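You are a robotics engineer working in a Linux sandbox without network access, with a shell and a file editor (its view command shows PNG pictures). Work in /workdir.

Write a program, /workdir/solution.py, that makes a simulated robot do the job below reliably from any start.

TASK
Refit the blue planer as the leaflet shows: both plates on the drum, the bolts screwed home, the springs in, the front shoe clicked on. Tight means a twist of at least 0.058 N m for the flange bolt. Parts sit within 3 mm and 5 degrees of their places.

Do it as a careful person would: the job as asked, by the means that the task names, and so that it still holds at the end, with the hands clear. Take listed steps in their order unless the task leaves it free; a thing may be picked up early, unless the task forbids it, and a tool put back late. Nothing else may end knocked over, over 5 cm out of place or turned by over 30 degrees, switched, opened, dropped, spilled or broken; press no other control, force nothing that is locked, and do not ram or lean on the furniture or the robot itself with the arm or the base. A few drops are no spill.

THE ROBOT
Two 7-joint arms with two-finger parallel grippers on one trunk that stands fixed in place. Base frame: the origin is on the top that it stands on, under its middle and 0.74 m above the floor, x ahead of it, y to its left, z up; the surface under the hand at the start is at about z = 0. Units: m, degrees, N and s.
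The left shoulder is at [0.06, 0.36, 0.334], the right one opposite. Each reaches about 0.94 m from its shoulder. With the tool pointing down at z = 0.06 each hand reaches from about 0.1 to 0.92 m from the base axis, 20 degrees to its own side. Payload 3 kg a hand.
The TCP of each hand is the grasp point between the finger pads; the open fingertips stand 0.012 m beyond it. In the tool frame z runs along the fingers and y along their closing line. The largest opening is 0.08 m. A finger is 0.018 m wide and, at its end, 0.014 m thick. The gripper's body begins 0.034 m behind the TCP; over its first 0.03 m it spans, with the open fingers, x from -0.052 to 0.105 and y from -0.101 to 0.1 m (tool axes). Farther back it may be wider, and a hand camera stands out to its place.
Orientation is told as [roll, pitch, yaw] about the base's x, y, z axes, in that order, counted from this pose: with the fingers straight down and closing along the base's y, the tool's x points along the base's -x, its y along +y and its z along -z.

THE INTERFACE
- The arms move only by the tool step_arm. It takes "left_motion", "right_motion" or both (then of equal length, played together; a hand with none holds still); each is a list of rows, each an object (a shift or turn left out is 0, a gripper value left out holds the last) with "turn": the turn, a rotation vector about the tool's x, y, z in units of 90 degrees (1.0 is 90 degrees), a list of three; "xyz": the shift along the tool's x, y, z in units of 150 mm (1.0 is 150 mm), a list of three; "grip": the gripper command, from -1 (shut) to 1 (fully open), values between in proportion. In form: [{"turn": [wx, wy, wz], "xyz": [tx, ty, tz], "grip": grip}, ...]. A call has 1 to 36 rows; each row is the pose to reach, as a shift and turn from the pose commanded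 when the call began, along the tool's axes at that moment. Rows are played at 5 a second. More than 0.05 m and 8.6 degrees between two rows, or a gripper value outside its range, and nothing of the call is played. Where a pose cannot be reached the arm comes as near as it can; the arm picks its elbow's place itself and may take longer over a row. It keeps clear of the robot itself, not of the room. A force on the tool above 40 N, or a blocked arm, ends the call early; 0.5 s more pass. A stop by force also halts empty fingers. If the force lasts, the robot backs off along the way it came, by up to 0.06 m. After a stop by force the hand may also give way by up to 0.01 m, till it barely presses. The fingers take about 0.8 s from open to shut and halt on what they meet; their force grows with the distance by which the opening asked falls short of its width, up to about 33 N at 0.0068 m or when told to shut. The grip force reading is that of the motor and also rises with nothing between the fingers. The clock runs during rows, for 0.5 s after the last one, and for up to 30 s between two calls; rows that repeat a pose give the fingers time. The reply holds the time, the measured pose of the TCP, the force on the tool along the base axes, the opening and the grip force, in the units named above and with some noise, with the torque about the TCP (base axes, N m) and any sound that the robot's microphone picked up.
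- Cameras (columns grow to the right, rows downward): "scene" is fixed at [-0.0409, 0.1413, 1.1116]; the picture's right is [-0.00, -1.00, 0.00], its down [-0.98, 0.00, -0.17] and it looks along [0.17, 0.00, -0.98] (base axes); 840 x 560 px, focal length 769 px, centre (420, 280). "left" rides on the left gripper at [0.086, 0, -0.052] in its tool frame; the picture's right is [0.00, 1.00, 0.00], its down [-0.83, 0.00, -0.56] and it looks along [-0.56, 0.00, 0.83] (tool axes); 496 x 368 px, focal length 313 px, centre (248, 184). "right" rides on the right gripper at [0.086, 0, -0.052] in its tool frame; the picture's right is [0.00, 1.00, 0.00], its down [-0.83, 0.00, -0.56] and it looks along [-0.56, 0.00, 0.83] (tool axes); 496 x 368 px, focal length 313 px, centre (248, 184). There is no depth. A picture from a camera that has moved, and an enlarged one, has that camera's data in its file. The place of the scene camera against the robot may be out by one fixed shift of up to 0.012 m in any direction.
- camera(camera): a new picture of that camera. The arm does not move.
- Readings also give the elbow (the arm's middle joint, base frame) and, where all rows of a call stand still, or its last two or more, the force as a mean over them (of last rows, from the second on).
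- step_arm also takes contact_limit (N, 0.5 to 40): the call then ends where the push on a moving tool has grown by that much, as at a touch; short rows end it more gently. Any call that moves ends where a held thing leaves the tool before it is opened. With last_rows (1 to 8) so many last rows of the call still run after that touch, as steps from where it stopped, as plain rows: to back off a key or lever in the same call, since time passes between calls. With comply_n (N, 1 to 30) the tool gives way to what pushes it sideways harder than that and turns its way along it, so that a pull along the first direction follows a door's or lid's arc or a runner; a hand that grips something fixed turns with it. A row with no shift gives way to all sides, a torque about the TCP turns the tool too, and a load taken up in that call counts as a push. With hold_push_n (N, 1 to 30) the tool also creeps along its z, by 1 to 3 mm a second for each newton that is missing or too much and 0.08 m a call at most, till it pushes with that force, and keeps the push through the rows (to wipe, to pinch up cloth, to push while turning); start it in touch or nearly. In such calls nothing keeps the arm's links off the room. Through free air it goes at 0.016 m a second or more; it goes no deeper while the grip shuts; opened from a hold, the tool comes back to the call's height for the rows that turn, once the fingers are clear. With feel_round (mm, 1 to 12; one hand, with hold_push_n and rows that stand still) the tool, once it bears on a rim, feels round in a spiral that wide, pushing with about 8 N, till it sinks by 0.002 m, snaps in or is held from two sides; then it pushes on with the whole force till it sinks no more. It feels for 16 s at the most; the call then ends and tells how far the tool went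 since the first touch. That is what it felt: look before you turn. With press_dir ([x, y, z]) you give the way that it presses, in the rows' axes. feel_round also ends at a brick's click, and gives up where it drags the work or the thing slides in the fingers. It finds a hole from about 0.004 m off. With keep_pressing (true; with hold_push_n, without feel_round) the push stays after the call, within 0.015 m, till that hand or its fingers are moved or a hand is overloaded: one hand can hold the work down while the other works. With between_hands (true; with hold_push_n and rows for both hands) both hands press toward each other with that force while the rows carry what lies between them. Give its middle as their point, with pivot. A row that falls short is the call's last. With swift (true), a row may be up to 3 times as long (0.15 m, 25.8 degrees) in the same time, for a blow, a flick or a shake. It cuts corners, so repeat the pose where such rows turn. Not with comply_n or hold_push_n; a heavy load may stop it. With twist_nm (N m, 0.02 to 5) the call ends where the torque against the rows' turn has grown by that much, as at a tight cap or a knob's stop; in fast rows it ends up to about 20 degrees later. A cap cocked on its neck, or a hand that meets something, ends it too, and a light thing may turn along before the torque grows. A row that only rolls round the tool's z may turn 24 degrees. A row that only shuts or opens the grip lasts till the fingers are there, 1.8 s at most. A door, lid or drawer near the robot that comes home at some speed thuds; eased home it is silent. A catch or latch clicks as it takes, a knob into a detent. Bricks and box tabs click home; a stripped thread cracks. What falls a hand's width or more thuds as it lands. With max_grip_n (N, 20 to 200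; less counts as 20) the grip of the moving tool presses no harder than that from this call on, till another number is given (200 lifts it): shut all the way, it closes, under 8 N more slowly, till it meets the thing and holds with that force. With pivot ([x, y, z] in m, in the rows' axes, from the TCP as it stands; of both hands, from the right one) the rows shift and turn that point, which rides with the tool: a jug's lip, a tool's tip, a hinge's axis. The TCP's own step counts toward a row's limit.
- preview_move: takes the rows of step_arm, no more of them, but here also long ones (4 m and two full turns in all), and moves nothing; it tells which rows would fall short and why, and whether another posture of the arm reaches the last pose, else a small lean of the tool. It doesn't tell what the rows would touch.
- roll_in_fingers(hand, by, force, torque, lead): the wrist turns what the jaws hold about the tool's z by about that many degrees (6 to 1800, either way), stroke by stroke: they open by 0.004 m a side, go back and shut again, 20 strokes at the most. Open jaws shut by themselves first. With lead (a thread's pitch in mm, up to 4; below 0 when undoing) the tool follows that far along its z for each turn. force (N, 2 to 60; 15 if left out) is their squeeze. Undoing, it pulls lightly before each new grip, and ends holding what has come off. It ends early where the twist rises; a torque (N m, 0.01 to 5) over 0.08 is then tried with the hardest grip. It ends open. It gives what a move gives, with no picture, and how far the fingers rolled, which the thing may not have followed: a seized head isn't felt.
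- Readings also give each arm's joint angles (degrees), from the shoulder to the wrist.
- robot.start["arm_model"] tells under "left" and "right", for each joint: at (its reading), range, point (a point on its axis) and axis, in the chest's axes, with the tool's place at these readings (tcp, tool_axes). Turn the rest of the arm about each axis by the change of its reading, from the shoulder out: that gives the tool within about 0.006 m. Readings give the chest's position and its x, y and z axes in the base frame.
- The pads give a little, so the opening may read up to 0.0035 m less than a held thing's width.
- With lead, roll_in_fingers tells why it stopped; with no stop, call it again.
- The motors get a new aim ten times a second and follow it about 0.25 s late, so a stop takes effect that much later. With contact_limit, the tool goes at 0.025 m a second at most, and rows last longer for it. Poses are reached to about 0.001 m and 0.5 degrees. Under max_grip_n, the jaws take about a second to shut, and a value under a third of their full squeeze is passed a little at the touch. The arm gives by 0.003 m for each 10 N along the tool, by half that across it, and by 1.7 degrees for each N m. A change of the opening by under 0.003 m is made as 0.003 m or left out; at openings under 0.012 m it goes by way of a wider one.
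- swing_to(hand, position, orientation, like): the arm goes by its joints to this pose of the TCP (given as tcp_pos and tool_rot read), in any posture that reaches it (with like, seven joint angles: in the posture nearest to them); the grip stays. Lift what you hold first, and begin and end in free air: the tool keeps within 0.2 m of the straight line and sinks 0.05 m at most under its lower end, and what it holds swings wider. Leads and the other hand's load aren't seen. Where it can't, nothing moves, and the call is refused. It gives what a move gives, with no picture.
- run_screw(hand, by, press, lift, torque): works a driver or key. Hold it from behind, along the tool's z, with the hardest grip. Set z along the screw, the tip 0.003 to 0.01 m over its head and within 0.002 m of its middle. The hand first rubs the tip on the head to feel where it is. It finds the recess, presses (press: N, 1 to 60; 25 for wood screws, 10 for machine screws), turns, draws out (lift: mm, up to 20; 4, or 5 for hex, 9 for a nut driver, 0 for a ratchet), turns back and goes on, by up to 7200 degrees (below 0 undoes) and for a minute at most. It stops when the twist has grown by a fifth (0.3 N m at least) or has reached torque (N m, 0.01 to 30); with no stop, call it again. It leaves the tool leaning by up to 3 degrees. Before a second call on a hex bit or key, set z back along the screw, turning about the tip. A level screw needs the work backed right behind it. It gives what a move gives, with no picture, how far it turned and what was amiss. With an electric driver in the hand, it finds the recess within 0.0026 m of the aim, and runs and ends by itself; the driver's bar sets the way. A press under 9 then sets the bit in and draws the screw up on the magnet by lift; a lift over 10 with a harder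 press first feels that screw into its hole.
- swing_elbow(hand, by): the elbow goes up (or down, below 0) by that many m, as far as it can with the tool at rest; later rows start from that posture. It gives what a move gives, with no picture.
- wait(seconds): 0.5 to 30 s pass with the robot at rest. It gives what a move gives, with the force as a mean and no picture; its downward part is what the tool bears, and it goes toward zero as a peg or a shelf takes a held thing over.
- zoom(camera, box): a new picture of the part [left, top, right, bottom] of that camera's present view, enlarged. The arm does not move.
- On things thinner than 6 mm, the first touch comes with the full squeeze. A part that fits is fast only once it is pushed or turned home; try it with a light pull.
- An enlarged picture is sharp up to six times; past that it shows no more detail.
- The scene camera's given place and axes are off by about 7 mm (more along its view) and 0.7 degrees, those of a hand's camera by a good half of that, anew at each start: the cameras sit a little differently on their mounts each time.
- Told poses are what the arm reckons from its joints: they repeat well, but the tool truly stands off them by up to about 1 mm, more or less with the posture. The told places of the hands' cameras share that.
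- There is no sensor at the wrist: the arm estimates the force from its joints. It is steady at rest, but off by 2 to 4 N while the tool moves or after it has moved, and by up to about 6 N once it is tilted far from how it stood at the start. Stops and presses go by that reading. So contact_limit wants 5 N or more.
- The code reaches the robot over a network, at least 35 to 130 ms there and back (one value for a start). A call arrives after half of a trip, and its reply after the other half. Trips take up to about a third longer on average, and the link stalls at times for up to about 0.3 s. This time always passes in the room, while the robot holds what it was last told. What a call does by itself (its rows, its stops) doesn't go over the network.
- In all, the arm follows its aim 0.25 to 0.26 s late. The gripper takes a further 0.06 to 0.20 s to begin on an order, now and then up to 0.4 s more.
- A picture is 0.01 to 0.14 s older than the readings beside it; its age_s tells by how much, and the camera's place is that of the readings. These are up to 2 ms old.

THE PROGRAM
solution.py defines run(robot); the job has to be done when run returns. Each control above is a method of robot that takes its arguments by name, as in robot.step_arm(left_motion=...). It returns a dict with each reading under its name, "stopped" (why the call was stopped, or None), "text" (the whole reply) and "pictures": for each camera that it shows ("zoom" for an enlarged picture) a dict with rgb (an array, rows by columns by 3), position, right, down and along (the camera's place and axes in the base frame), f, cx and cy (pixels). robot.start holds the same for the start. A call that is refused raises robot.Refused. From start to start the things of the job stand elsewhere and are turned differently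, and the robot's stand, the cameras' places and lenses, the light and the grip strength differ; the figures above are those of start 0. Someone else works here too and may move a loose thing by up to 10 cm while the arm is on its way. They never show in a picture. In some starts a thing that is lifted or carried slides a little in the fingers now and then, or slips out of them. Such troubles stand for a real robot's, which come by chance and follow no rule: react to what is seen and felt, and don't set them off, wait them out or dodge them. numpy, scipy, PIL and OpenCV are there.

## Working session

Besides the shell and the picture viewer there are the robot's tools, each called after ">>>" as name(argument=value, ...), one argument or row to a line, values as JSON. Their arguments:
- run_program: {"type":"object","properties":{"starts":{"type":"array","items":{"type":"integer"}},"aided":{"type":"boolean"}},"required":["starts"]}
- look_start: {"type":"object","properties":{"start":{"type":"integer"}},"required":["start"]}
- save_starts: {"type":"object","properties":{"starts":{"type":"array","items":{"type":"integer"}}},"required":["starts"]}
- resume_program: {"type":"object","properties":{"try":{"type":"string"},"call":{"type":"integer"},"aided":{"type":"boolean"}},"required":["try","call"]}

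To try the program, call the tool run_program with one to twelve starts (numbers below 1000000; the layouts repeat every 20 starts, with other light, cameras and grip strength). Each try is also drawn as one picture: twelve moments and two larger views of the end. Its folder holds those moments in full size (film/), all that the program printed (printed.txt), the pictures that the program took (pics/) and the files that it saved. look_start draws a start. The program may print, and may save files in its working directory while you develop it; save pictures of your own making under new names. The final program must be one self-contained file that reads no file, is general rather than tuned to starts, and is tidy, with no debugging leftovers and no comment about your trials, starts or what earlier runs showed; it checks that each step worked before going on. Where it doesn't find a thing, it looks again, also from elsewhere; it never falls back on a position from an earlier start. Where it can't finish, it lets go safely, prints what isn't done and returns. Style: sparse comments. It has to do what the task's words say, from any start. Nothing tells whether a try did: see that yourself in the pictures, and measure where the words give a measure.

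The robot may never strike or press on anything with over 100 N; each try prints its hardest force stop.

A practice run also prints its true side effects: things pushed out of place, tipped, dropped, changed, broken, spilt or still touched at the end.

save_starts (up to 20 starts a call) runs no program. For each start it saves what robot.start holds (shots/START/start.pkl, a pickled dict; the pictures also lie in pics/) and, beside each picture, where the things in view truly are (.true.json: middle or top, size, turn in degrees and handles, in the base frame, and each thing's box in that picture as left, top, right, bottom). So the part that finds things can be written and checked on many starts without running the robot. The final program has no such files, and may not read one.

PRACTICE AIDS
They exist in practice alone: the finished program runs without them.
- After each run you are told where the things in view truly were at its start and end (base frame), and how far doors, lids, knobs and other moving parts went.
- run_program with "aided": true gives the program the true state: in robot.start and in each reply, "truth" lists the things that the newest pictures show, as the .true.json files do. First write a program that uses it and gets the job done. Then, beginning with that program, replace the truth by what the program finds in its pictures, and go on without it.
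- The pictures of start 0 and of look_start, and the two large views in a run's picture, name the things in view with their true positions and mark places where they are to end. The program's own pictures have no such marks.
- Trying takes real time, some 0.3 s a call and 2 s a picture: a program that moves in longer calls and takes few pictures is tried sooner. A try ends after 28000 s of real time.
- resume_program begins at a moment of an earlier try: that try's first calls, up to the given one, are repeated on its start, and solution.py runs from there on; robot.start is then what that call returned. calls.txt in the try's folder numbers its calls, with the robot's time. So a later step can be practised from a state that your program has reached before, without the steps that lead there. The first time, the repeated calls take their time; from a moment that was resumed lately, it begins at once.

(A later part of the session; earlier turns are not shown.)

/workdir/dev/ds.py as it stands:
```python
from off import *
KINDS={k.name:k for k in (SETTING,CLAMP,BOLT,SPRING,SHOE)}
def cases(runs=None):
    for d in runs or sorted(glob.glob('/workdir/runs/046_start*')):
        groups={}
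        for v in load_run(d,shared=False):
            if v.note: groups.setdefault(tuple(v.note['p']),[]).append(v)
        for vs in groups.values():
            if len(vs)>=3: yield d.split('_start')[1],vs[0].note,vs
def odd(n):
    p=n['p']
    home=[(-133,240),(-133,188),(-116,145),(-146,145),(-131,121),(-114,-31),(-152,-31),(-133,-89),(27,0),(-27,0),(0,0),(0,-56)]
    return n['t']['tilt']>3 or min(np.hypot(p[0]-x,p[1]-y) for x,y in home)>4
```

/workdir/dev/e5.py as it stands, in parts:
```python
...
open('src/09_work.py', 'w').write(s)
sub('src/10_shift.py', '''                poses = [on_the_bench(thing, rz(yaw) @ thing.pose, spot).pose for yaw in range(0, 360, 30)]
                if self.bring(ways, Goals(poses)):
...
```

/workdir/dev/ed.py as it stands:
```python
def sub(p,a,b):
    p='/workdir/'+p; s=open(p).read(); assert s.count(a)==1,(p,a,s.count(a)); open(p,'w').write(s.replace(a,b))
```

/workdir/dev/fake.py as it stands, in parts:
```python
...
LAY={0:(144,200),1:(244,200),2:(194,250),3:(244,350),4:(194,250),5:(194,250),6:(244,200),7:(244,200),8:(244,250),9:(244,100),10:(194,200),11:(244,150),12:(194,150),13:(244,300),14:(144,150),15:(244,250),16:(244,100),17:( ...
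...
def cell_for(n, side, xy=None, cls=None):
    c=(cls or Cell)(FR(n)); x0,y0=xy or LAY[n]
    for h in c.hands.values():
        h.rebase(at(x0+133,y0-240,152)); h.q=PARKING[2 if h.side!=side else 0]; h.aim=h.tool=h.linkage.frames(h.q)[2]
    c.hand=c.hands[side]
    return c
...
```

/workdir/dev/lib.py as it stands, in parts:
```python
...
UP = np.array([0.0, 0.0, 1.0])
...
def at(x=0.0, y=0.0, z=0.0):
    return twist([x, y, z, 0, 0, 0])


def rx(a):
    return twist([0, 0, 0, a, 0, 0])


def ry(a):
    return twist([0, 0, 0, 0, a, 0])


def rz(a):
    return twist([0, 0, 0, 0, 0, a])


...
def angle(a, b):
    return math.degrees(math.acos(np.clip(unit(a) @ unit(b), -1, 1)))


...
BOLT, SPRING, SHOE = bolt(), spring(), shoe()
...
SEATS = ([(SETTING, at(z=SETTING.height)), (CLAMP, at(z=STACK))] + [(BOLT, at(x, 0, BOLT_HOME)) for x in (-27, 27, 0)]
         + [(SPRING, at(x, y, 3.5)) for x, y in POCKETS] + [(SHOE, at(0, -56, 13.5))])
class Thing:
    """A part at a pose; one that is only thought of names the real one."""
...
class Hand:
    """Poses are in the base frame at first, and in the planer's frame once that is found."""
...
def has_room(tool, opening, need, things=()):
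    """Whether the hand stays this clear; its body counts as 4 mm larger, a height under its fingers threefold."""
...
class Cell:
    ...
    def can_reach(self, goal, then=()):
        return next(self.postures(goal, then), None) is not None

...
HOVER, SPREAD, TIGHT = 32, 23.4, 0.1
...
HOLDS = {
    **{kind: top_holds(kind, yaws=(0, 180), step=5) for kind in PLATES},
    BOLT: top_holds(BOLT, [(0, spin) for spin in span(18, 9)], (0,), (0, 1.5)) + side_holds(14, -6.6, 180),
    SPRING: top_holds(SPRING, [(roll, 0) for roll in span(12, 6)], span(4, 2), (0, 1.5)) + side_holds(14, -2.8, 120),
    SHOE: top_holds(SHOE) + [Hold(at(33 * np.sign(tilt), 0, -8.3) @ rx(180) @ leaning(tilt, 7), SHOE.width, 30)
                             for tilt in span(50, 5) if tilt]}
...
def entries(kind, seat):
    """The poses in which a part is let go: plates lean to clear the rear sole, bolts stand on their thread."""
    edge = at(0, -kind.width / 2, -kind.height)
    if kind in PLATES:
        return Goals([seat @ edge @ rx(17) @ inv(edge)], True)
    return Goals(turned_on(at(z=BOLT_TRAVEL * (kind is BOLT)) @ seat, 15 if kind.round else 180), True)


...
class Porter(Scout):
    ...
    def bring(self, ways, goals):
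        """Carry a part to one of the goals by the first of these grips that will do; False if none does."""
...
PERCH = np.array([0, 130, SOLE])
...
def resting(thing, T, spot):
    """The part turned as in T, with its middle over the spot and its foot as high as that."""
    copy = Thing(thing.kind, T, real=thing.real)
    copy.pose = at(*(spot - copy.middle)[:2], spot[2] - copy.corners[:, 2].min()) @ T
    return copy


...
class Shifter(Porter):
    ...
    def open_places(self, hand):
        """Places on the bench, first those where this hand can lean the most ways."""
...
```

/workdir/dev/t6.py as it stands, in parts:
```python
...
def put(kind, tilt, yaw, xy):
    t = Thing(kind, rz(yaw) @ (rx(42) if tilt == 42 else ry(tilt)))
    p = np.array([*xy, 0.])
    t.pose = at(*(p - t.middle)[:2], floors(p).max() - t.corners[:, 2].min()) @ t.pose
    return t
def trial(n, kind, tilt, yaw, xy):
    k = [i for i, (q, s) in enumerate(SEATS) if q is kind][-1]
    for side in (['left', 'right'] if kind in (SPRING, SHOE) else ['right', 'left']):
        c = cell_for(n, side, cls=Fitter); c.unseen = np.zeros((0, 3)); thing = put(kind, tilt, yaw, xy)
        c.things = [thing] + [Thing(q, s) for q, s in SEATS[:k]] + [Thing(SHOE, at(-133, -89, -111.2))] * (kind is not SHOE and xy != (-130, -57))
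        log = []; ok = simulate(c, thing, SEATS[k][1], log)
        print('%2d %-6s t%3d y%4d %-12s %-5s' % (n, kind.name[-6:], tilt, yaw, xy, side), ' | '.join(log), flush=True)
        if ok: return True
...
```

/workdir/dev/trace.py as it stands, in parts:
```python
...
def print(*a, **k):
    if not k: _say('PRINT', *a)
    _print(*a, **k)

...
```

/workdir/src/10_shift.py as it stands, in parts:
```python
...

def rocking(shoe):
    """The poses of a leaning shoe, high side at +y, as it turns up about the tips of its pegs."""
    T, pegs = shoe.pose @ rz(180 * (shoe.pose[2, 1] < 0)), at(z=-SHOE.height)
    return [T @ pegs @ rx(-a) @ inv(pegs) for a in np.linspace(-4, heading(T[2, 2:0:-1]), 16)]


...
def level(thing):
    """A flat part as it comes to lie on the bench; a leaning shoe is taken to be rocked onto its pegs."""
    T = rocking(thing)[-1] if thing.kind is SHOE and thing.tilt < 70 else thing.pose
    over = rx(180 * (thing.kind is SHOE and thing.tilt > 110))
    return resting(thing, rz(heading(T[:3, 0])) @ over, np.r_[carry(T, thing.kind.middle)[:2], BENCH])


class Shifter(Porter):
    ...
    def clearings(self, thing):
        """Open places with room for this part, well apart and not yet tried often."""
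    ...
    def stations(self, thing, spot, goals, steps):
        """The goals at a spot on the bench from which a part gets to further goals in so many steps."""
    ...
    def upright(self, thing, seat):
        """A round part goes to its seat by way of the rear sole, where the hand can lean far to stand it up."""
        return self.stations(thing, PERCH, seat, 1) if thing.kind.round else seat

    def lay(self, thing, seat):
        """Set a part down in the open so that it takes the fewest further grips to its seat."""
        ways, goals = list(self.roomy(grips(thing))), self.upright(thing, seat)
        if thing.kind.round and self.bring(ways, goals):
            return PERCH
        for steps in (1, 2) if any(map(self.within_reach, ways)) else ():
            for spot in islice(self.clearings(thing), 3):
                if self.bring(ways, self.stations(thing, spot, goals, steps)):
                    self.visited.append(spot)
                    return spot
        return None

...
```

```bash
cd /workdir && cat dev/t6.py && cat src/04_kinematics.py && dev/tr.sh 059_start112 470 1400 150 | grep -vE "travel|view|look \(|move \(" | head -50
```

```text
# offline planning on the drop dataset: t6.py [kind] 
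from fake import *
from ds import cases, odd, KINDS
def on_the_bench(t, T, p): return resting(t, T, np.r_[p[:2], SOLE if p[2] > 0.1 else BENCH])
import sys
SETTLE = []; RNG = np.random.default_rng(1)
class Done(Exception): pass
def simulate(c, thing, seat, log):
    """plan step by step, applying each planned move to the model"""
    kind = thing.kind
    for step in range(6):
        goals = entries(kind, seat); t0 = time.time(); got = {}
        def approach(tool, then, opening):
            f = sys._getframe(1); globals()['SPOT'] = f.f_back.f_locals.get('spot'); got.update(stack=f.f_back.f_code.co_name, name=f.f_code.co_name, tool=tool, loc=dict(f.f_locals)); raise Done
        c.approach = approach
        try: c.bring(c.roomy(grips(thing)), goals); c.shift([thing], goals)
        except NoWay: log.append('NOWAY[%.0f]' % (time.time() - t0)); return False
        except Done: pass
        L, lean = got['loc'], angle(got['tool'][:3, 2], -UP) * np.sign(got['tool'][2, 0])
        if got['name'] == 'bring':
            tool, _ = next(c.settings(thing, L['grip'].hold, L['goals']))
            part = Thing(kind, tool @ L['grip'].hold.held)
            txt = '%+.0f>%+.0f' % (lean, angle(tool[:3, 2], -UP) * np.sign(tool[2, 0]))
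            if L['goals'].seated: log.append('seat %s o%.1f[%.0f]' % (txt, L['grip'].opening - L['grip'].hold.width, time.time() - t0)); return True
            rest = next((r for r, ts in STANDS[kind].items() if any(abs(abs(t) - part.tilt) < 1 for t in ts)), part.tilt * (kind not in PLATES))
            if kind is SHOE and rest == part.tilt and 65 < rest < 115: rest = 180
            z = part.pose[:3, 2]; yaw = heading(z) if 1 < part.tilt < 179 and kind not in PLATES else heading(part.pose[:3, 0])
            if kind is BOLT: rest = {69: RNG.choice([67, 68]), 108: RNG.choice([102, 109])}.get(rest, rest)
            new = Thing(kind, on_the_bench(thing, rz(yaw + RNG.normal() * 4 * kind.round) @ ry(rest) @ rz(RNG.uniform(0, 60) * kind.round), part.middle).pose)
            if not kind.round and SETTLE: new = Thing(kind, SETTLE[0](kind, at(z=1) @ part.pose, []))
            c.visited += [SPOT] * (SPOT is not None)
            log.append('%s %s t%d@%d,%d[%.0f]' % ('lay' if got['stack'] == 'lay' else 'out w%.0f' % L['grip'].hold.width, txt, part.tilt, *part.middle[:2], time.time() - t0) + '>%d' % new.tilt)
        else:
            new = Thing(kind, (L['copy'] if 'copy' in L else c.shifted(thing, L['shift'])).pose); log.append('%s %s[%.0f]' % (got['name'], L.get('shift', np.zeros(3))[:2], time.time() - t0))
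        c.things = [t for t in c.things if t is not thing] + [new]; thing = new
    return False
def put(kind, tilt, yaw, xy):
    t = Thing(kind, rz(yaw) @ (rx(42) if tilt == 42 else ry(tilt)))
    p = np.array([*xy, 0.])
    t.pose = at(*(p - t.middle)[:2], floors(p).max() - t.corners[:, 2].min()) @ t.pose
    return t
def trial(n, kind, tilt, yaw, xy):
    k = [i for i, (q, s) in enumerate(SEATS) if q is kind][-1]
    for side in (['left', 'right'] if kind in (SPRING, SHOE) else ['right', 'left']):
        c = cell_for(n, side, cls=Fitter); c.unseen = np.zeros((0, 3)); thing = put(kind, tilt, yaw, xy)
        c.things = [thing] + [Thing(q, s) for q, s in SEATS[:k]] + [Thing(SHOE, at(-133, -89, -111.2))] * (kind is not SHOE and xy != (-130, -57))
        log = []; ok = simulate(c, thing, SEATS[k][1], log)
        print('%2d %-6s t%3d y%4d %-12s %-5s' % (n, kind.name[-6:], tilt, yaw, xy, side), ' | '.join(log), flush=True)
        if ok: return True
if __name__ == '__main__':
    rng = np.random.default_rng(int(sys.argv[2]) if len(sys.argv) > 2 else 0)
    T = dict(bolt=[(BOLT, t, xy) for t, xy in ((180, (-184, 80)), (180, (-119, 64)), (102, (-107, 15)), (180, (-140, 15)), (180, (-225, 149)), (67, (56, -169)), (102, (-96, 92)), (102, (-130, 60)), (102, (-190, 150)), (67, (-120, 170)))],
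             spring=[(SPRING, t, xy) for t, xy in ((90, (-72, -47)), (90, (-195, -17)), (90, (-18, -297)), (90, (148, -60)), (90, (221, -214)), (90, (-112, 56)), (0, (-78, -45)), (0, (-67, -41)), (90, (-37, -259)), (0, (-130, -57)), (90, (-130, -57)))],
             other=[(SHOE, 180, (-119, -182)), (SHOE, 180, (-30, -170)), (SHOE, 56, (-119, -182)), (SHOE, 42, (-119, -182)), (SETTING, 0, (-18, 54)), (CLAMP, 0, (-135, 50)), (SETTING, 0, (-190, 200)), (CLAMP, 0, (-20, 100))])
    for kind, tilt, xy in T[sys.argv[1]]:
        trial(int(rng.integers(20)), kind, tilt, int(rng.integers(360)) if xy != (-130, -57) else 0, xy)


# ---------------------------------------------------------------- arm model

# Balls are rows of x, y, z and radius. These enclose the hand, in the tool's frame.
WRIST = np.array([(0, 0, -z, 49) for z in (245, 210, 175, 140)], float)
HAND = np.array([(0, y, -68, 36) for y in range(-72, 73, 36)]
                + [(90, 0, -56, 21), (90, 0, -74, 21), (-32, 0, -62, 28), (0, 0, 0, 25)], float)


def placed(T, balls):
    return np.column_stack([carry(T, balls[:, :3]), balls[:, 3]])


class Linkage:
    """Kinematics of one arm, and balls that enclose its links; base is the base frame's pose."""

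    def __init__(self, start, side):
        model = start['arm_model'][side]
        chest = pose(start['chest axes'], start['chest position'])
        self.side, self.base = 1 if side == 'left' else -1, np.eye(4)
        self.zero, self.range = np.array(model['at'], float), np.array(model['range'], float)
        p = self.points = carry(chest, np.array(model['point']) * 1000)
        a = self.axes = unit(np.array(model['axis']) @ chest[:3, :3].T)
        self.tool = chest @ pose(model['tool_axes'], model['tcp'])
        self.screws = np.zeros((7, 4, 4))
        self.screws[:, :3, :3], self.screws[:, :3, 3] = np.cross(np.eye(3), a[:, None]), np.cross(p, a)
        foot, upper, fore = p[1] * [1, 1, 0], unit(p[2] - p[1]), a[4] * -self.side
        rows = [(0, foot + [x, 0, z], r) for x, z, r in ((0, 20, 78), (-70, 40, 92), (0, 100, 66), (0, 170, 60))]
        rows += [(1, foot + 245 * UP - 40 * a[1], 62), (1, p[1] + 68 * a[1], 64), (1, p[1] - 68 * a[1], 64)]
        rows += [(2, p[1] + t * upper + s * a[1], r) for t, s, r in ((80, 40, 62), (160, 0, 60), (230, 0, 60))]
        rows += [(3, p[3] + s * a[3], 62) for s in (50, -50)]
        rows += [(5, p[4] - t * fore - s * a[5], r) for t, s, r in (
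            (320, 0, 62), (260, 0, 60), (200, 10, 58), (145, 55, 48), (95, 78, 44), (45, 84, 46), (0, 82, 52),
            (0, 40, 52), (0, 0, 52))]
        rows += [(7, carry(self.tool, [39, 39 * self.side, -122]), 30)]
        self.owners, self.centres, self.radii = map(np.array, zip(*rows))

    def links(self, q):
        """How the base and each link are displaced from where they were at the start."""
        turns = np.radians(q - self.zero)[:, None, None]
        steps = np.eye(4) + np.sin(turns) * self.screws + (1 - np.cos(turns)) * self.screws @ self.screws
        return np.array(list(accumulate([self.base, *steps], np.matmul)))

    def frames(self, q):
        links = self.links(q)
        points, axes = ((links[:7, :3, :3] @ v[..., None])[..., 0] for v in (self.points, self.axes))
        return points + links[:7, :3, 3], axes, links[7] @ self.tool

    def solve(self, goal, q, rounds=40):
        """Joint angles near q that reach the goal, or None."""
        q = np.array(q, float)
        for _ in range(rounds):
            points, axes, T = self.frames(q)
            error = np.r_[(goal[:3, 3] - T[:3, 3]) / 400, cv2.Rodrigues(goal[:3, :3] @ T[:3, :3].T)[0].ravel()]
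            size = np.linalg.norm(error)
            if size < 2e-3:
                return q
            J = np.vstack([np.cross(axes, T[:3, 3] - points).T / 400, axes.T])
            q += np.degrees(J.T @ np.linalg.solve(J @ J.T + 1e-3 * np.eye(6), error * min(1, 0.4 / size)))
            q = q.clip(self.range[:, 0], self.range[:, 1])
        return None

    def postures(self, goal):
        """Postures with the elbow up or swung a little that reach the goal."""
        wrist = carry(inv(self.base) @ goal, [0, 0, -207]) - self.points[1]
        for swing in (0, 25, -25, 55, -55):
            q = np.array([-self.side * heading(wrist) - swing, 10, swing, 125, 0, 50, 0])
            _, axes, T = self.frames(q)
            roll = untwist(inv(T) @ aligned(goal, 2, T[:3, 2]))[5] * (axes[6] @ T[:3, 2])
            middle = self.range[6].mean()
            q[6] = np.clip((roll - middle + 180) % 360 - 180 + middle, *self.range[6])
            q = self.solve(goal, q)
            if q is not None:
                yield q

    def slack(self, q):
        """The way left to the nearest joint limit; the elbow's bend is the same in every posture and needs less."""
        return (np.minimum(q - self.range[:, 0], self.range[:, 1] - q) + [0, 0, 0, 7, 0, 0, 0]).min()

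    def balls(self, q):
        """Balls for the column with the upper arm, the elbow and the forearm, and the tool's pose."""
        links = self.links(q)
        centres = (links[self.owners, :3, :3] @ self.centres[..., None])[..., 0] + links[self.owners, :3, 3]
        return *np.split(np.column_stack([centres, self.radii]), (10, 17)), links[7] @ self.tool

    @lru_cache(4)
    def at_rest(self, *q):
        """All the balls, in the base frame."""
        *balls, tool = self.balls(np.array(q))
        return placed(inv(self.base), np.vstack([*balls, placed(tool, WRIST), placed(tool, HAND)]))
 475 look_again (front shoe@[-109.9 -168.2 -138.5] yaw 98 tilt 42 err [-0.8 -0.9 -0.6] tilt 42) [1.38, 1.31]  
 478 stop: row 4 (h): touche now lies on the row at [-123.98 -169.04 -94.39] F [-0.1 1.7 0.] o 0.0
 479 stop: row 3 (h): touche now lies on the row at [-124.48 -168.74 -94.29] F [0.1 0.8 -0.4] o 0.0
 482 drag -> [-97.9 -168.2 -138.5] [2s] 
 502 examine -> front shoe@[-98.4 -167.8 -138.3] yaw 97 tilt 42 err [-1.3 -0.5 -0.4] tilt 42 [0.26, 1.27, 1.27] [20s] 
 502 scan ([-97.9 -168.2 -138.5]) [20s] 
 502 lay  
 537 look_again (front shoe@[-98.4 -167.5 -138.3] yaw 98 tilt 42 err [-1.2 -0.2 -0.4] tilt 42) [1.3, 1.28] [1s] 
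 545 stop: row 3 (h): touche now lies on the row at [-108.67 -168.55 -104.56] F [0.1 0.4 -0.6] o 23.0
 546 stop: row 3 (h): touche now lies on the row at [-108.67 -168.55 -104.46] F [-0.8 0.8 -0.3] o 23.0
 546 rock -> [-109.3 -169.2 -135.5] [1s] 
 568 examine -> front shoe@[-108.7 -169.1 -135.7] yaw 97 tilt 0 err [-0.6 -0.8 -0.7] tilt 0 [0.2, 0.26, 1.41] [10s] 
 568 scan ([-109.3 -169.2 -135.5]) [10s] 
 586 look_again (front shoe@[-108.8 -169. -135.5] yaw 97 tilt 0 err [-0.6 -0.8 -0.6] tilt 0) [1.43, 1.42] [1s] 
 593 pick (grip front shoe@[-108.8 -169. -135.5] yaw 97 tilt 0 err [-0.6 -0.7 -32.6] tilt 0 tool [-108.9 -167.9 -110.8 -17. 14.9 96.2] w 58 o 65.0) [1
 603 stop: stopped (h): the held thing left the ['heard: thud'] at [-1.09 -62.01 197.77] F [-0.3 0.3 -0.6] o 0.0
 603 insert RAISED Trouble the left arm was stopped: stopped (h): the held thing left the tool; the commanded pose is now the measured one []
 603 PRINT Setback: the left arm was stopped: stopped (h): the held thing left the tool; the commanded pose is now the measured one.
 606 recover ()  
 612 scan_planer [0.81, 1.16, 1.18] [23s] 
 639 scan_planer [0.87, 0.82, 0.9] [17s] 
 660 scan_planer [0.74, 0.89, 1.0] [15s] 
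 696 examine -> front shoe@[105.2 -133.1 -126.] yaw 127 tilt 166 err [-0.6 -1.2 -0.3] tilt 166 [0.55, 1.47, 1.47] [24s] 
 696 scan ([96.4 -130.9 -135.], False) [24s] 
 696 scan ([-13. -85. -140.]) [24s] 
 696 lay  
 738 scan ([20. -250. -152.])  
 751 look_again (front shoe@[105.5 -133.1 -126.] yaw 127 tilt 166 err [-0.3 -1.2 -0.3] tilt 166) [1.18, 1.38] [1s] 
 758 pick (grip front shoe@[105.5 -133.1 -126.] yaw 127 tilt 166 err [-0.3 -1.1 -32.3] tilt 166 tool [105.1 -133.2 -131.6 0. -0. 127.] w 58 o 65.1) [1
 774 set_down  
 774 move_out -> [20. -250. -152.] [7s] 
 792 examine -> front shoe@[19.8 -253.6 -135.4] yaw 97 tilt 180 err [-1.2 -1.5 -0.5] tilt 180 [0.22, 1.46, 1.46] [23s] 
 792 scan ([20. -250. -152.]) [23s] 
 822 scan ([160. -110. -152.])  
 827 scan ([-120. -180. -152.])  
 827 lay [8s] 
 827 move_out  
 827 drag [18s] 
 827 PRINT Setback: there is no way to grip the front shoe.
 858 recover ()  
 896 scan ([-133. -55. -140.])  
 898 scan ([-223. -55. -140.])  
 901 scan ([-43. -85. -140.])  
 904 scan ([-133. -175. -140.])  
 929 examine -> clamp plate@[-132.6 188.5 -129.9] yaw -0 tilt 0 err [-0.3 0.7 0.3] tilt 0 [0.74, 1.37, 0.65] [17s] 
 952 examine -> setting plate@[-132.3 240.2 -130.9] yaw -0 tilt 0 err [-0.1 0.4 0.3] tilt 0 [1.39, 0.94, 0.61] [19s] 
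 983 examine -> bolt@[-115.9 145.1 -129.4] yaw 0 tilt 0 err [-0.4 0.4 0.8] tilt 0 [0.61, 1.57] [21s] 
 1016 examine -> bolt@[-130.6 121.3 -129.7] yaw -0 tilt 0 err [-0.1 0.5 0.5] tilt 0 [0.54, 1.52] [22s] 
 1049 examine -> bolt@[-145.4 145.6 -130.2] yaw 0 tilt 0 err [0.1 0.8 0.] tilt 0 [0.58, 1.54] [19s] 
 1049 scan ([-132.6 180.6 -135.], False) [98s] 
```

```bash
cd /workdir/dev && export OMP_NUM_THREADS=1 OPENBLAS_NUM_THREADS=1 && cat > t44.py <<'EOF'
from t6 import *
Hand.has_posture = lambda s, T: True
for n, yaw, xy in ((12, 97, (20, -250)), (12, 127, (105, -133)), (0, 20, (-119, -182)), (3, 60, (-30, -170)), (9, 150, (-220, 50)), (14, 0, (-30, -170))):
    trial(n, SHOE, 180, yaw, xy)
EOF
timeout 570 python3 t44.py
```

```text
12 t shoe t180 y  97 (20, -250)   left  out w58 -5>-5 t179@19,-215[13]>179 | NOWAY[13]
12 t shoe t180 y  97 (20, -250)   right out w58 +10>+10 t179@-50,345[18]>179 | NOWAY[18]
12 t shoe t180 y 127 (105, -133)  left  out w58 +10>+10 t179@19,-215[14]>179 | NOWAY[13]
12 t shoe t180 y 127 (105, -133)  right out w58 +10>+10 t179@-50,345[18]>179 | NOWAY[15]
 0 t shoe t180 y  20 (-119, -182) left  out w58 -0>-0 t179@20,-215[4]>179 | NOWAY[11]
 0 t shoe t180 y  20 (-119, -182) right out w7 +51>+51 t179@90,-215[14]>179 | NOWAY[28]
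 3 t shoe t180 y  60 (-30, -170)  left  lay +35>-58 t87@-50,485[10]>90 | seat +50>-40 o7.0[0]
 9 t shoe t180 y 150 (-220, 50)   left  lay +5>+5 t179@-50,345[17]>179 | lay +45>-57 t78@-50,345[3]>56 | seat +16>-40 o7.0[0]
14 t shoe t180 y   0 (-30, -170)  left  out w7 -38>-38 t179@20,-215[6]>179 | NOWAY[19]
14 t shoe t180 y   0 (-30, -170)  right drag [  0. -24.][80] | out w58 +20>+20 t179@-50,345[15]>179 | NOWAY[13]
```

```bash
cd /workdir/dev && export OMP_NUM_THREADS=1 OPENBLAS_NUM_THREADS=1 && cat > t45.py <<'EOF'
from t6 import *
Hand.has_posture = lambda s, T: True
FL = [h for h in HOLDS[SHOE] if h.held[2, 2] > 0]
def lean_of(T): return angle(T[:3, 2], -UP)
print(len(FL), [(round(np.degrees(np.arctan2(h.meets[0,2], h.meets[2,2]))), h.meets[:3,3].round()) for h in FL])
def table(n, side):
    c = cell_for(n, side, cls=Fitter); c.unseen = np.zeros((0, 3)); c.things = [Thing(q, s) for q, s in SEATS[:7]]
    thing = put(SHOE, 180, 0, (0, -200))
    spots = c.open_places(c.hand)
    print(LAY[n], side)
    for i, spot in list(enumerate(spots))[:40:2] + [(-1, PERCH)]:
        picks, sets = {}, {}
        for h in FL:
            a = round(np.degrees(np.arctan2(h.meets[0,2], h.meets[2,2])))
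            if abs(a) < 20 or abs(a) % 10: continue
            for yaw in range(0, 360, 30):
                T = resting(thing, rz(yaw) @ ry(180), spot).pose @ h.meets
                if has_room(at(z=1) @ T, 65, 3.5) and c.can_reach(at(z=HOVER) @ T, [T]): picks[a] = picks.get(a, 0) + 1
                for tilt in (87, -87):
                    T = resting(thing, rz(yaw) @ ry(tilt), spot).pose @ h.meets
                    if T[2, 2] < -0.25 and has_room(at(z=2) @ T, 62, 0.5) and c.can_reach(at(z=HOVER) @ T, [T]): sets[a] = sets.get(a, 0) + 1
        print(i, spot[:2], 'pick', picks, 'set', sets, flush=True)
table(12, 'left')
EOF
timeout 570 python3 t45.py
```

```text
20 [(50, array([-36.,  -0., -16.])), (45, array([-35.,  -0., -16.])), (40, array([-35.,  -0., -16.])), (35, array([-35.,  -0., -16.])), (30, array([-35.,  -0., -16.])), (25, array([-34.,  -0., -16.])), (20, array([-34.,  -0., -16.])), (15, array([-34.,  -0., -15.])), (10, array([-34.,  -0., -15.])), (5, array([-33.,  -0., -14.])), (-5, array([ 33.,  -0., -14.])), (-10, array([ 34.,  -0., -15.])), (-15, array([ 34.,  -0., -15.])), (-20, array([ 34.,  -0., -16.])), (-25, array([ 34.,  -0., -16.])), (-30, array([ 35.,  -0., -16.])), (-35, array([ 35.,  -0., -16.])), (-40, array([ 35.,  -0., -16.])), (-45, array([ 35.,  -0., -16.])), (-50, array([ 36.,  -0., -16.]))]
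(194, 150) left
0 [  20. -215.] pick {} set {}
2 [-120. -215.] pick {20: 1, -20: 1} set {50: 3, 40: 2, 30: 1, -40: 2, -50: 3}
4 [-50. 485.] pick {20: 1, -20: 4, -30: 3, -40: 1} set {50: 2, 40: 3, 30: 4, 20: 3, -40: 3, -50: 2}
6 [  90. -215.] pick {} set {50: 2, 40: 2, 30: 1, -40: 1, -50: 3}
8 [160. -75.] pick {-20: 1} set {}
10 [-260.  -75.] pick {20: 1, -20: 1} set {50: 1, 40: 2, 30: 1, 20: 1, -40: 2, -50: 2}
12 [-260.  275.] pick {-30: 2} set {50: 2, 40: 4, 30: 2, 20: 1, -40: 2, -50: 1}
14 [-120.  415.] pick {-40: 3} set {40: 4, 30: 2, -40: 4}
16 [ -50. -145.] pick {20: 2, -20: 2} set {}
18 [  20. -145.] pick {20: 1, -20: 2, -30: 1} set {}
20 [-260.   -5.] pick {20: 1, -20: 2, -30: 1} set {50: 2, 40: 1, -40: 1, -50: 2}
22 [ 20. 275.] pick {} set {}
24 [ 20. 485.] pick {20: 1, -20: 1, -30: 1, -40: 1} set {50: 1, 40: 1, 30: 1, 20: 1, -40: 1, -50: 1}
26 [ 90. 345.] pick {} set {}
28 [ 90. 485.] pick {} set {}
30 [160.  -5.] pick {20: 1} set {}
-1 [  0. 130.] pick {50: 2, 40: 3, 30: 4, 20: 7, -20: 12, -30: 6, -40: 6, -50: 4} set {50: 12, 40: 11, 30: 8, 20: 6, -20: 1, -30: 3, -40: 7, -50: 9}
```

```bash
cd /workdir && PYTHONPATH=dev python3 - <<'EOF'
from ed import sub
sub('src/10_shift.py', """            for spot in islice(self.clearings(thing), 3):
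                if self.bring(ways, self.stations(thing, spot, goals, steps)):""",
"""            for spot in islice(self.clearings(thing), 3 if thing.kind.round else 8):
                if self.bring(ways, self.stations(thing, spot, goals, steps)):""")
EOF
cd dev && ./build.sh && export OMP_NUM_THREADS=1 OPENBLAS_NUM_THREADS=1 && timeout 570 python3 t44.py
```

```text
built
12 t shoe t180 y  97 (20, -250)   left  out w58 -5>-5 t179@19,-215[66]>179 | NOWAY[57]
12 t shoe t180 y  97 (20, -250)   right out w58 +10>+10 t179@-50,345[53]>179 | NOWAY[42]
12 t shoe t180 y 127 (105, -133)  left  out w58 +10>+10 t179@19,-215[66]>179 | NOWAY[68]
12 t shoe t180 y 127 (105, -133)  right out w58 +10>+10 t179@-50,345[41]>179 | NOWAY[41]
 0 t shoe t180 y  20 (-119, -182) left  out w58 -0>-0 t179@20,-215[5]>179 | NOWAY[36]
 0 t shoe t180 y  20 (-119, -182) right out w7 +51>+51 t179@90,-215[11]>179 | NOWAY[52]
 3 t shoe t180 y  60 (-30, -170)  left  lay +35>-58 t87@-50,485[8]>90 | seat +50>-40 o7.0[0]
 9 t shoe t180 y 150 (-220, 50)   left  lay -20>+73 t87@-50,485[18]>90 | seat +50>-40 o7.0[0]
```

```bash
cd /workdir/dev && export OMP_NUM_THREADS=1 OPENBLAS_NUM_THREADS=1 && cat > t46.py <<'EOF'
from t6 import *
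Hand.has_posture = lambda s, T: True
def table(n, side):
    c = cell_for(n, side, cls=Fitter); c.unseen = np.zeros((0, 3)); c.things = [Thing(q, s) for q, s in SEATS[:7]]
    thing = put(SHOE, 180, 0, (0, -200)); goals = entries(SHOE, SEATS[7][1])
    print(LAY[n], side)
    for spot in list(islice(c.clearings(thing), 8)) + [PERCH]:
        t0 = time.time(); s1 = c.stations(thing, spot, goals, 1)
        tl = lambda g: dict(zip(*np.unique([round(angle(T[:3, 2], UP)) for T in g.poses], return_counts=True)))
        t1 = time.time(); s2 = c.stations(thing, spot, goals, 2)
        print(spot[:2], {int(k): int(v) for k, v in tl(s1).items()}, {int(k): int(v) for k, v in tl(s2).items()}, round(t1 - t0), round(time.time() - t1), flush=True)
table(12, 'left'); table(0, 'left'); table(14, 'left'); table(12, 'right')
EOF
timeout 570 python3 t46.py
```

```text
(194, 150) left
[  20. -215.] {0: 24, 56: 14, 78: 14} {0: 24, 56: 14, 78: 14} 1 2
[-120. -215.] {0: 12, 56: 8, 78: 8} {0: 12, 56: 8, 78: 8} 1 2
[ 160. -145.] {0: 20, 56: 10, 78: 10} {0: 20, 56: 10, 78: 10} 1 1
[-50. 485.] {0: 20, 56: 14, 78: 14, 87: 2} {0: 20, 56: 14, 78: 14, 87: 12, 180: 4} 8 13
[-50. 345.] {0: 24, 56: 10, 78: 10} {0: 24, 56: 10, 78: 10} 6 8
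[-260.  -75.] {0: 8, 56: 6, 78: 6} {0: 8, 56: 6, 78: 6} 2 3
[-260.  205.] {0: 12, 56: 2, 78: 2} {0: 12, 56: 2, 78: 2} 5 5
[ 90. 275.] {} {} 0 0
[  0. 130.] {0: 24, 56: 24, 78: 24, 87: 14} {0: 24, 56: 24, 78: 24, 87: 24, 180: 24} 1 1
(144, 200) left
[  20. -215.] {0: 24, 56: 20, 78: 20} {0: 24, 56: 20, 78: 20} 1 1
[ 160. -145.] {0: 20, 56: 10, 78: 10} {0: 20, 56: 10, 78: 10} 1 1
[-120. -215.] {0: 12, 56: 6, 78: 6} {0: 12, 56: 6, 78: 6} 1 2
[-50. 415.] {0: 4} {0: 4} 4 2
[-260. -145.] {} {} 2 1
[-260.  135.] {} {} 4 1
[-50. 275.] {} {} 2 1
[ 90. 275.] {} {} 0 0
[  0. 130.] {0: 24, 56: 20, 78: 20, 87: 6} {0: 24, 56: 20, 78: 20, 87: 20, 180: 12} 3 7
(144, 150) left
[  20. -215.] {0: 24, 56: 12, 78: 12} {0: 24, 56: 12, 78: 12} 1 2
[ 160. -145.] {0: 20, 56: 10, 78: 10} {0: 20, 56: 10, 78: 10} 1 1
[-260.  275.] {0: 4, 56: 6, 78: 6, 87: 2} {0: 4, 56: 6, 78: 6, 87: 2} 4 5
[-50. 415.] {0: 4} {0: 4} 7 3
[-260.  -75.] {56: 2, 78: 2} {56: 2, 78: 2} 3 3
[-50. 275.] {} {} 3 1
[ 90. 275.] {} {} 0 0
[ 90. 415.] {} {} 0 0
[  0. 130.] {0: 24, 56: 24, 78: 24, 87: 12} {0: 24, 56: 24, 78: 24, 87: 24, 180: 24} 2 2
(194, 150) right
[-50. 345.] {0: 24, 56: 20, 78: 20, 87: 2} {0: 24, 56: 20, 78: 20, 87: 6} 2 2
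[160. -75.] {0: 16, 56: 6, 78: 6} {0: 16, 56: 6, 78: 6} 1 1
[-260.  205.] {0: 20, 56: 2, 78: 2} {0: 20, 56: 2, 78: 2} 2 4
[-50. 485.] {0: 16, 56: 6, 78: 6} {0: 16, 56: 6, 78: 6} 9 8
[  20. -145.] {0: 8, 56: 6, 78: 6, 87: 2} {0: 8, 56: 6, 78: 6, 87: 2} 1 2
[-120. -215.] {56: 2, 78: 2} {56: 2, 78: 2} 3 4
[-260.  -75.] {0: 12, 56: 8, 78: 8} {0: 12, 56: 8, 78: 8} 6 7
[ 90. 275.] {} {} 0 0
[  0. 130.] {0: 24, 56: 24, 78: 24, 87: 12} {0: 24, 56: 24, 78: 24, 87: 24, 180: 24} 1 1
```

```bash
cd /workdir && cat dev/snap.py dev/rec.py dev/trace.py; ls -la runs/059_start112 | head -20; grep -nE "^ *[0-9]+" runs/059_start112/calls.txt | awk '{print}' | sed -n 1,5p; grep -n "left the tool" runs/059_start112/calls.txt | cut -c1-200; tail -c 1500 solution.py | head -30
```

```text
# snap.py RUNDIR : list snapshots;  snap.py RUNDIR:i RUNDIR:i ... : write dev/state.py for resume
import sys, pickle, base64
def load(d):
    S = pickle.load(open(d + '/snaps.pkl', 'rb'))
    calls = [l.split() for l in open(d + '/calls.txt')]
    for s in S: s['call'] = min((c for c in calls if c[3] == 'wait'), key=lambda c: abs(float(c[1]) - s['clock']))[0]
    return S
if ':' not in sys.argv[1]:
    for i, s in enumerate(load(sys.argv[1])): print(i, 'call', s['call'], s['tag'][:90])
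else:
    out = []
    for a in sys.argv[1:]:
        d, i = a.split(':'); s = load(d)[int(i)]; out.append(s); print(d, 'call', s['call'], s['tag'][:60])
    open('/workdir/dev/state.py', 'w').write("""import base64 as _b64
_STATES = _pk.loads(_b64.b64decode(%r))
def _resumed(robot):
    return _restore(robot, min(_STATES, key=lambda s: abs(s['clock'] - robot.start['clock']) + sum(np.abs(h['q'] - robot.start[k + '_joint angles']).sum() for k, h in s['hands'].items())))
""" % base64.b64encode(pickle.dumps(out)))


import pickle as _pk, time as _time, sys as _sys
_VIEWS = []
_TRUTH = [None]
_look = Hand.look
def _rec_look(self, *a, **k):
    v = _look(self, *a, **k)
    f, tags = _sys._getframe(1), []
    while f and len(tags) < 4:
        tags.append(f.f_code.co_name); f = f.f_back
    _VIEWS.append(dict(side=self.side, tool=v.tool, told=v.told, told_mount=self.told_mount, read=self.tool, aim=self.aim, base=self.linkage.base, calibrated=self.calibrated, opening=v.opening, mount=self.mount, tag='<'.join(tags), note=_NOTE[0], q=self.q, truth=_TRUTH[0]))
    _pk.dump(_VIEWS, open('views.pkl', 'wb'))
    return v
_NOTE = [None]
Hand.look = _rec_look
_read = Hand.read
def _rec_read(self, reply):
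    _read(self, reply)
    if reply.get('truth'): _TRUTH[0] = reply['truth']
Hand.read = _rec_read
np.set_printoptions(precision=2, suppress=True, linewidth=160)


_CLOCK = [0]
_LOG = open('trace.txt', 'w')
def _say(*a): print('%5.0f' % _CLOCK[0], *a, file=_LOG, flush=True)
_read2 = Hand.read
def _tr_read(self, reply):
    _read2(self, reply); _CLOCK[0] = reply.get('clock', 0)
    heard = [l for l in reply['text'].split('\n') if 'heard' in l.lower()]
    if reply['stopped'] or heard: _say('   stop:', str(reply['stopped']).replace('the force on the tool ','').replace('changed by as much as was asked','touch').replace('stopped in ','').replace('; the commanded pos','')[:150 if 'limit' in str(reply['stopped']) else 45], heard or '', 'at', self.tool[:3, 3], 'F', self.force, 'o %.1f' % self.opening)
Hand.read = _tr_read
_NAMES = {'setting plate': 'setting', 'clamp plate': 'clamp', 'bolt': 'bolt', 'spring': 'spring', 'front shoe': 'front shoe'}
def _true(cell, thing):
    ts = [t for t in _TRUTH[0] or [] if _NAMES[thing.kind.name] in t['name']]
    if not ts: return ''
    cs = [carry(cell.hand.linkage.base, np.array(t['centre']) * 1000) for t in ts]
    k = int(np.argmin([np.linalg.norm(c - thing.middle) for c in cs]))
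    return 'err %s tilt %d' % ((thing.middle - cs[k]).round(1), ts[k]['tilt'])
def _show(cell, r):
    if isinstance(r, Thing):
        cell.hand.read(cell.robot.wait(seconds=0.5)) if 0 else None
        return '%s@%s yaw %.0f tilt %.0f %s' % (r.kind.name, r.middle.round(1), heading(r.pose[:3, 0]), r.tilt, _true(cell, r))
    if isinstance(r, Kind): return r.name
    if isinstance(r, Grip): return 'grip %s tool %s w %.0f o %.1f' % (_show(cell, r.thing), _show(cell, r.tool), r.hold.width, r.opening)
    if isinstance(r, np.ndarray): return str(untwist(r @ DOWN if r[2, 2] < 0 else r).round(1) if r.shape == (4, 4) else r.round(1))
    if isinstance(r, (tuple, list)): return '(' + ', '.join(_show(cell, x) for x in r[:4]) + ')'
    if isinstance(r, float): return '%.1f' % r
    return str(r)[:40]
def _wrap(cls, name, args=True):
    f = getattr(cls, name, None)
    if f is None: return
    def g(self, *a, **k):
        t0 = _time.process_time(); _WORTH.clear()
        try: r = f(self, *a, **k)
        except Exception as e:
            _say(name, _show(self, a) if args else '', 'RAISED', type(e).__name__, e, _WORTH[-3:]); raise
        _say(name, _show(self, a) if args else '', '->', _show(self, r), _WORTH[-3:] or '', '[%.0fs]' % (_time.process_time() - t0), 'slid %s' % untwist(r @ inv(a[1])).round(1) if name == 'in_hand' else '')
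        _WORTH.clear()
        return r
    setattr(cls, name, g)
_WORTH = []
_best, _pol = best_of, polish
def polish(*a):
    r = _pol(*a)
    if _sys._getframe(1).f_code.co_name != '<genexpr>': _WORTH.append(round(r[1], 2))
    return r
def best_of(*a):
    r = _best(*a); _WORTH.append(round(r[1], 2)); return r
for _n in ('bring_out', 'scan', 'look_again', 'click', 'nudge', 'recover'): _wrap(Fitter, _n)
for _n in ('examine', 'inspect', 'in_hand', 'insert', 'screw', 'drag', 'push', 'rock', 'lay', 'move_out', 'set_down', 'scan_planer'): _wrap(Fitter, _n, False)
_wrap(Fitter, 'pick')
_rebase = Hand.rebase
def _tr_rebase(self, T):
    if self.calibrated: _say('   rebase', T[:3, 3])
    _rebase(self, T)
Hand.rebase = _tr_rebase
_look3 = Hand.look
def _tr_look(self, *a, **k):
    cam, zoom = self.robot.camera, self.robot.zoom
    class R:
        def __getattr__(s, n):
            def call(**kw):
                r = getattr(robot, n)(**kw)
                if r.get('truth'): _TRUTH[0] = r['truth']
                return r
            return call
    robot, self.robot = self.robot, R()
    try: return _look3(self, *a, **k)
    finally: self.robot = robot
Hand.look = _tr_look
_swing = Hand.swing
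def _tr_swing(self, q):
    _say('   swing', self.side, q.round()); _swing(self, q)
Hand.swing = _tr_swing
_SNAPS = []
def _snap(cell, tag):
    hands = {s: {k: v for k, v in vars(h).items() if k not in ('robot', 'linkage')} | {'linkage': dict(vars(h.linkage))} for s, h in cell.hands.items()}
    things = [(t.kind.name, t.pose, t.seated) for t in cell.things]
    _SNAPS.append(dict(tag=tag, clock=_CLOCK[0], hands=hands, things=things, parked=set(cell.parked), side=cell.hand and cell.hand.side))
    _pk.dump(_SNAPS, open('snaps.pkl', 'wb'))
def _snapped(name):
    f = getattr(Fitter, name, None)
    if f is None: return
    def g(self, *a, **k):
        if self.hand: self.hand.read(self.robot.wait(seconds=0.5)); _snap(self, name + ' ' + _show(self, a))
        return f(self, *a, **k)
    setattr(Fitter, name, g)
for _n in ('fetch', 'screw'): _snapped(_n)
def _restore(robot, s):
    kinds = {k.name: k for k in (SETTING, CLAMP, BOLT, SPRING, SHOE)}
    init = Hand.__init__
    def fake(self, robot, side):
        self.heard_snap = False; vars(self).update(s['hands'][side]); self.robot = robot
        self.linkage = Linkage.__new__(Linkage); vars(self.linkage).update(s['hands'][side]['linkage'])
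    Hand.__init__ = fake
    c = Fitter(robot); Hand.__init__ = init
    c.parked, c.hand = s['parked'], c.hands[s['side']]
    for n, T, seated in s['things']:
        c.things.append(Thing(kinds[n], T)); c.things[-1].seated = seated
    return c
_print = print
def print(*a, **k):
    if not k: _say('PRINT', *a)
    _print(*a, **k)

def _tr_reaches(self, vias):
    r = self.robot.preview_move(**self.rows(vias))
    ok = self.side + ' hand would fall short' not in r
    if not ok: _say('   preview', len(vias), vias[-1][:3, 3], r['text'][:260].replace('\n', ' '))
    return ok
Hand.reaches = _tr_reaches
total 2136
drwxr-xr-x   4 agent agent    4096 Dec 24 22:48 .
drwxr-xr-x 181 agent agent    4096 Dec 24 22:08 ..
-rw-r--r--   1 agent agent   26164 Jan  1  1970 calls.txt
drwxr-xr-x   2 agent agent    4096 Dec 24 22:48 film
-rw-r--r--   1 agent agent 1716577 Jan  1  1970 film.png
drwxr-xr-x   2 agent agent   12288 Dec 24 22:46 pics
-rw-r--r--   1 agent agent     284 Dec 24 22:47 printed.txt
-rw-r--r--   1 agent agent   15622 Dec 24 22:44 snaps.pkl
-rw-r--r--   1 agent agent  103160 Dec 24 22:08 solution.py
-rw-r--r--   1 agent agent   14987 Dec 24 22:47 trace.txt
-rw-r--r--   1 agent agent  268491 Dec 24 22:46 views.pkl
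1:1 0.1 s preview_move
2:2 1.3 s step_arm
3:3 3.7 s swing_to
4:4 6.4 s swing_to
5:5 10.2 s swing_to

            self.note(thing)
            return False
        if kind in (BOLT, SHOE):
            fast = self.screw(thing, seat) if kind is BOLT else self.click(seat)
            thing = fast and self.inspect(kind, seat)
            if not in_place(thing, seat, *HOME):
                raise Trouble(f'the {kind.name} is not home')
        thing.seated = True
        self.things.append(thing)
        return True

    def fit_part(self, kind, seat):
        """True once the part is home. Where one arm finds no way, the other has a go."""
        sides = ['left', 'right'] if kind in (SPRING, SHOE) else ['right', 'left']
        patience = 15
        self.start_afresh()
        while patience > 0:
            patience -= 1
            try:
                self.bring_out(sides[0])
                if self.attempt(kind, seat):
                    return True
            except (Trouble, ValueError, self.robot.Refused) as trouble:
                print(f'Setback: {trouble}.')
                self.recover()
                if isinstance(trouble, NoWay):
                    sides.reverse()
                    self.visited = []
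                    patience -= 3
```

```bash
cd /workdir && PYTHONPATH=dev python3 - <<'EOF'
from ed import sub
sub('src/10_shift.py', """3 if thing.kind.round else 8):""", """3):""")
sub('src/10_shift.py', """        \"\"\"A round part goes to its seat by way of the rear sole, where the hand can lean far to stand it up.\"\"\"
        return self.stations(thing, PERCH, seat, 1) if thing.kind.round else seat
""", """        \"\"\"A round or overturned part goes to its seat by way of the rear sole, where the hand can lean far.\"\"\"
        return self.stations(thing, PERCH, seat, 1) if thing.kind.round or overturned(thing) else seat
""")
sub('src/10_shift.py', """        if thing.kind.round and self.bring(ways, goals):
            return PERCH
""", """        if goals is not seat and self.bring(ways, goals):
            return PERCH
        if overturned(thing) and self.bring(ways, self.stations(thing, PERCH, seat, 2)):
            return PERCH
""")
sub('src/10_shift.py', """def rocking(shoe):""", """def overturned(thing):
    return thing.kind is SHOE and thing.tilt > 110


def rocking(shoe):""")
sub('src/10_shift.py', "rx(180 * (thing.kind is SHOE and thing.tilt > 110))", "rx(180 * overturned(thing))")
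EOF
cd dev && ./build.sh && export OMP_NUM_THREADS=1 OPENBLAS_NUM_THREADS=1 && cat >> t44.py <<'EOF'
rng = np.random.default_rng(0)
for n in (1, 2, 6, 8, 10, 11, 13, 17, 14, 12):
    trial(n, SHOE, 180, int(rng.integers(180)), [(-119, -182), (-30, -170), (130, -100), (-220, 0)][rng.integers(4)])
EOF
timeout 570 python3 t44.py; python3 snap.py ../runs/059_start112
```

```text
built
12 t shoe t180 y  97 (20, -250)   left  lay -5>-5 t179@0,130[4]>179 | lay -20>+73 t87@0,130[2]>90 | seat +50>-40 o7.0[0]
12 t shoe t180 y 127 (105, -133)  left  lay +10>+10 t179@0,130[3]>179 | lay -20>+73 t87@0,130[2]>90 | seat +50>-40 o7.0[0]
 0 t shoe t180 y  20 (-119, -182) left  out w58 -0>-0 t179@20,-215[17]>179 | lay +5>+5 t179@0,130[11]>179 | lay -30>+63 t87@0,130[4]>90 | seat +50>-40 o7.0[0]
 3 t shoe t180 y  60 (-30, -170)  left  lay +20>-73 t87@0,129[4]>90 | seat +50>-40 o7.0[0]
 9 t shoe t180 y 150 (-220, 50)   left  lay +20>-73 t87@0,129[2]>90 | seat +50>-40 o7.0[0]
14 t shoe t180 y   0 (-30, -170)  left  out w7 -38>-38 t179@20,-215[12]>179 | lay +5>+5 t179@0,130[5]>179 | lay -20>+73 t87@0,130[2]>90 | seat +50>-40 o7.0[0]
 1 t shoe t180 y 153 (130, -100)  left  lay +5>+5 t179@0,130[5]>179 | lay -20>+73 t87@0,130[2]>90 | seat +50>-40 o7.0[0]
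 2 t shoe t180 y  92 (-30, -170)  left  lay +30>-63 t87@0,130[3]>90 | seat +50>-40 o7.0[0]
 6 t shoe t180 y  55 (-119, -182) left  lay +5>+5 t179@0,130[5]>179 | lay -20>+73 t87@0,130[2]>90 | seat +50>-40 o7.0[0]
 8 t shoe t180 y  13 (-119, -182) left  lay -20>+73 t87@0,130[3]>90 | seat +50>-40 o7.0[0]
10 t shoe t180 y  31 (-220, 0)    left  out w58 +30>+30 t179@19,-215[14]>179 | lay +5>+5 t179@0,130[4]>179 | lay -20>+73 t87@0,130[2]>90 | seat +50>-40 o7.0[0]
11 t shoe t180 y 116 (-220, 0)    left  lay -5>-5 t179@0,130[4]>179 | lay -20>+73 t87@0,130[2]>90 | seat +50>-40 o7.0[0]
13 t shoe t180 y  90 (130, -100)  left  lay +5>+5 t179@0,130[7]>179 | lay +20>-73 t87@0,129[3]>90 | seat +50>-40 o7.0[0]
17 t shoe t180 y 174 (130, -100)  left  lay +10>+10 t179@0,130[12]>179 | lay -30>+63 t87@0,130[4]>90 | seat +50>-40 o7.0[0]
14 t shoe t180 y 113 (130, -100)  left  lay +5>+5 t179@0,130[5]>179 | lay -20>+73 t87@0,130[2]>90 | seat +50>-40 o7.0[0]
12 t shoe t180 y 100 (-220, 0)    left  out w58 -0>-0 t179@19,-215[10]>179 | lay -20>+73 t87@0,130[2]>90 | seat +50>-40 o7.0[0]
0 call 23 fetch (spring, [-22.  -56.    3.5   0.    0.    0. ])
1 call 91 fetch (spring, [ 22.  -56.    3.5   0.    0.    0. ])
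2 call 200 fetch (front shoe, [  0.  -56.   13.5   0.    0.    0. ])
3 call 317 fetch (front shoe, [  0.  -56.   13.5   0.    0.    0. ])
4 call 532 fetch (front shoe, [  0.  -56.   13.5   0.    0.    0. ])
5 call 817 fetch (front shoe, [  0.  -56.   13.5   0.    0.    0. ])
6 call 1068 fetch (front shoe, [  0.  -56.   13.5   0.    0.    0. ])
```

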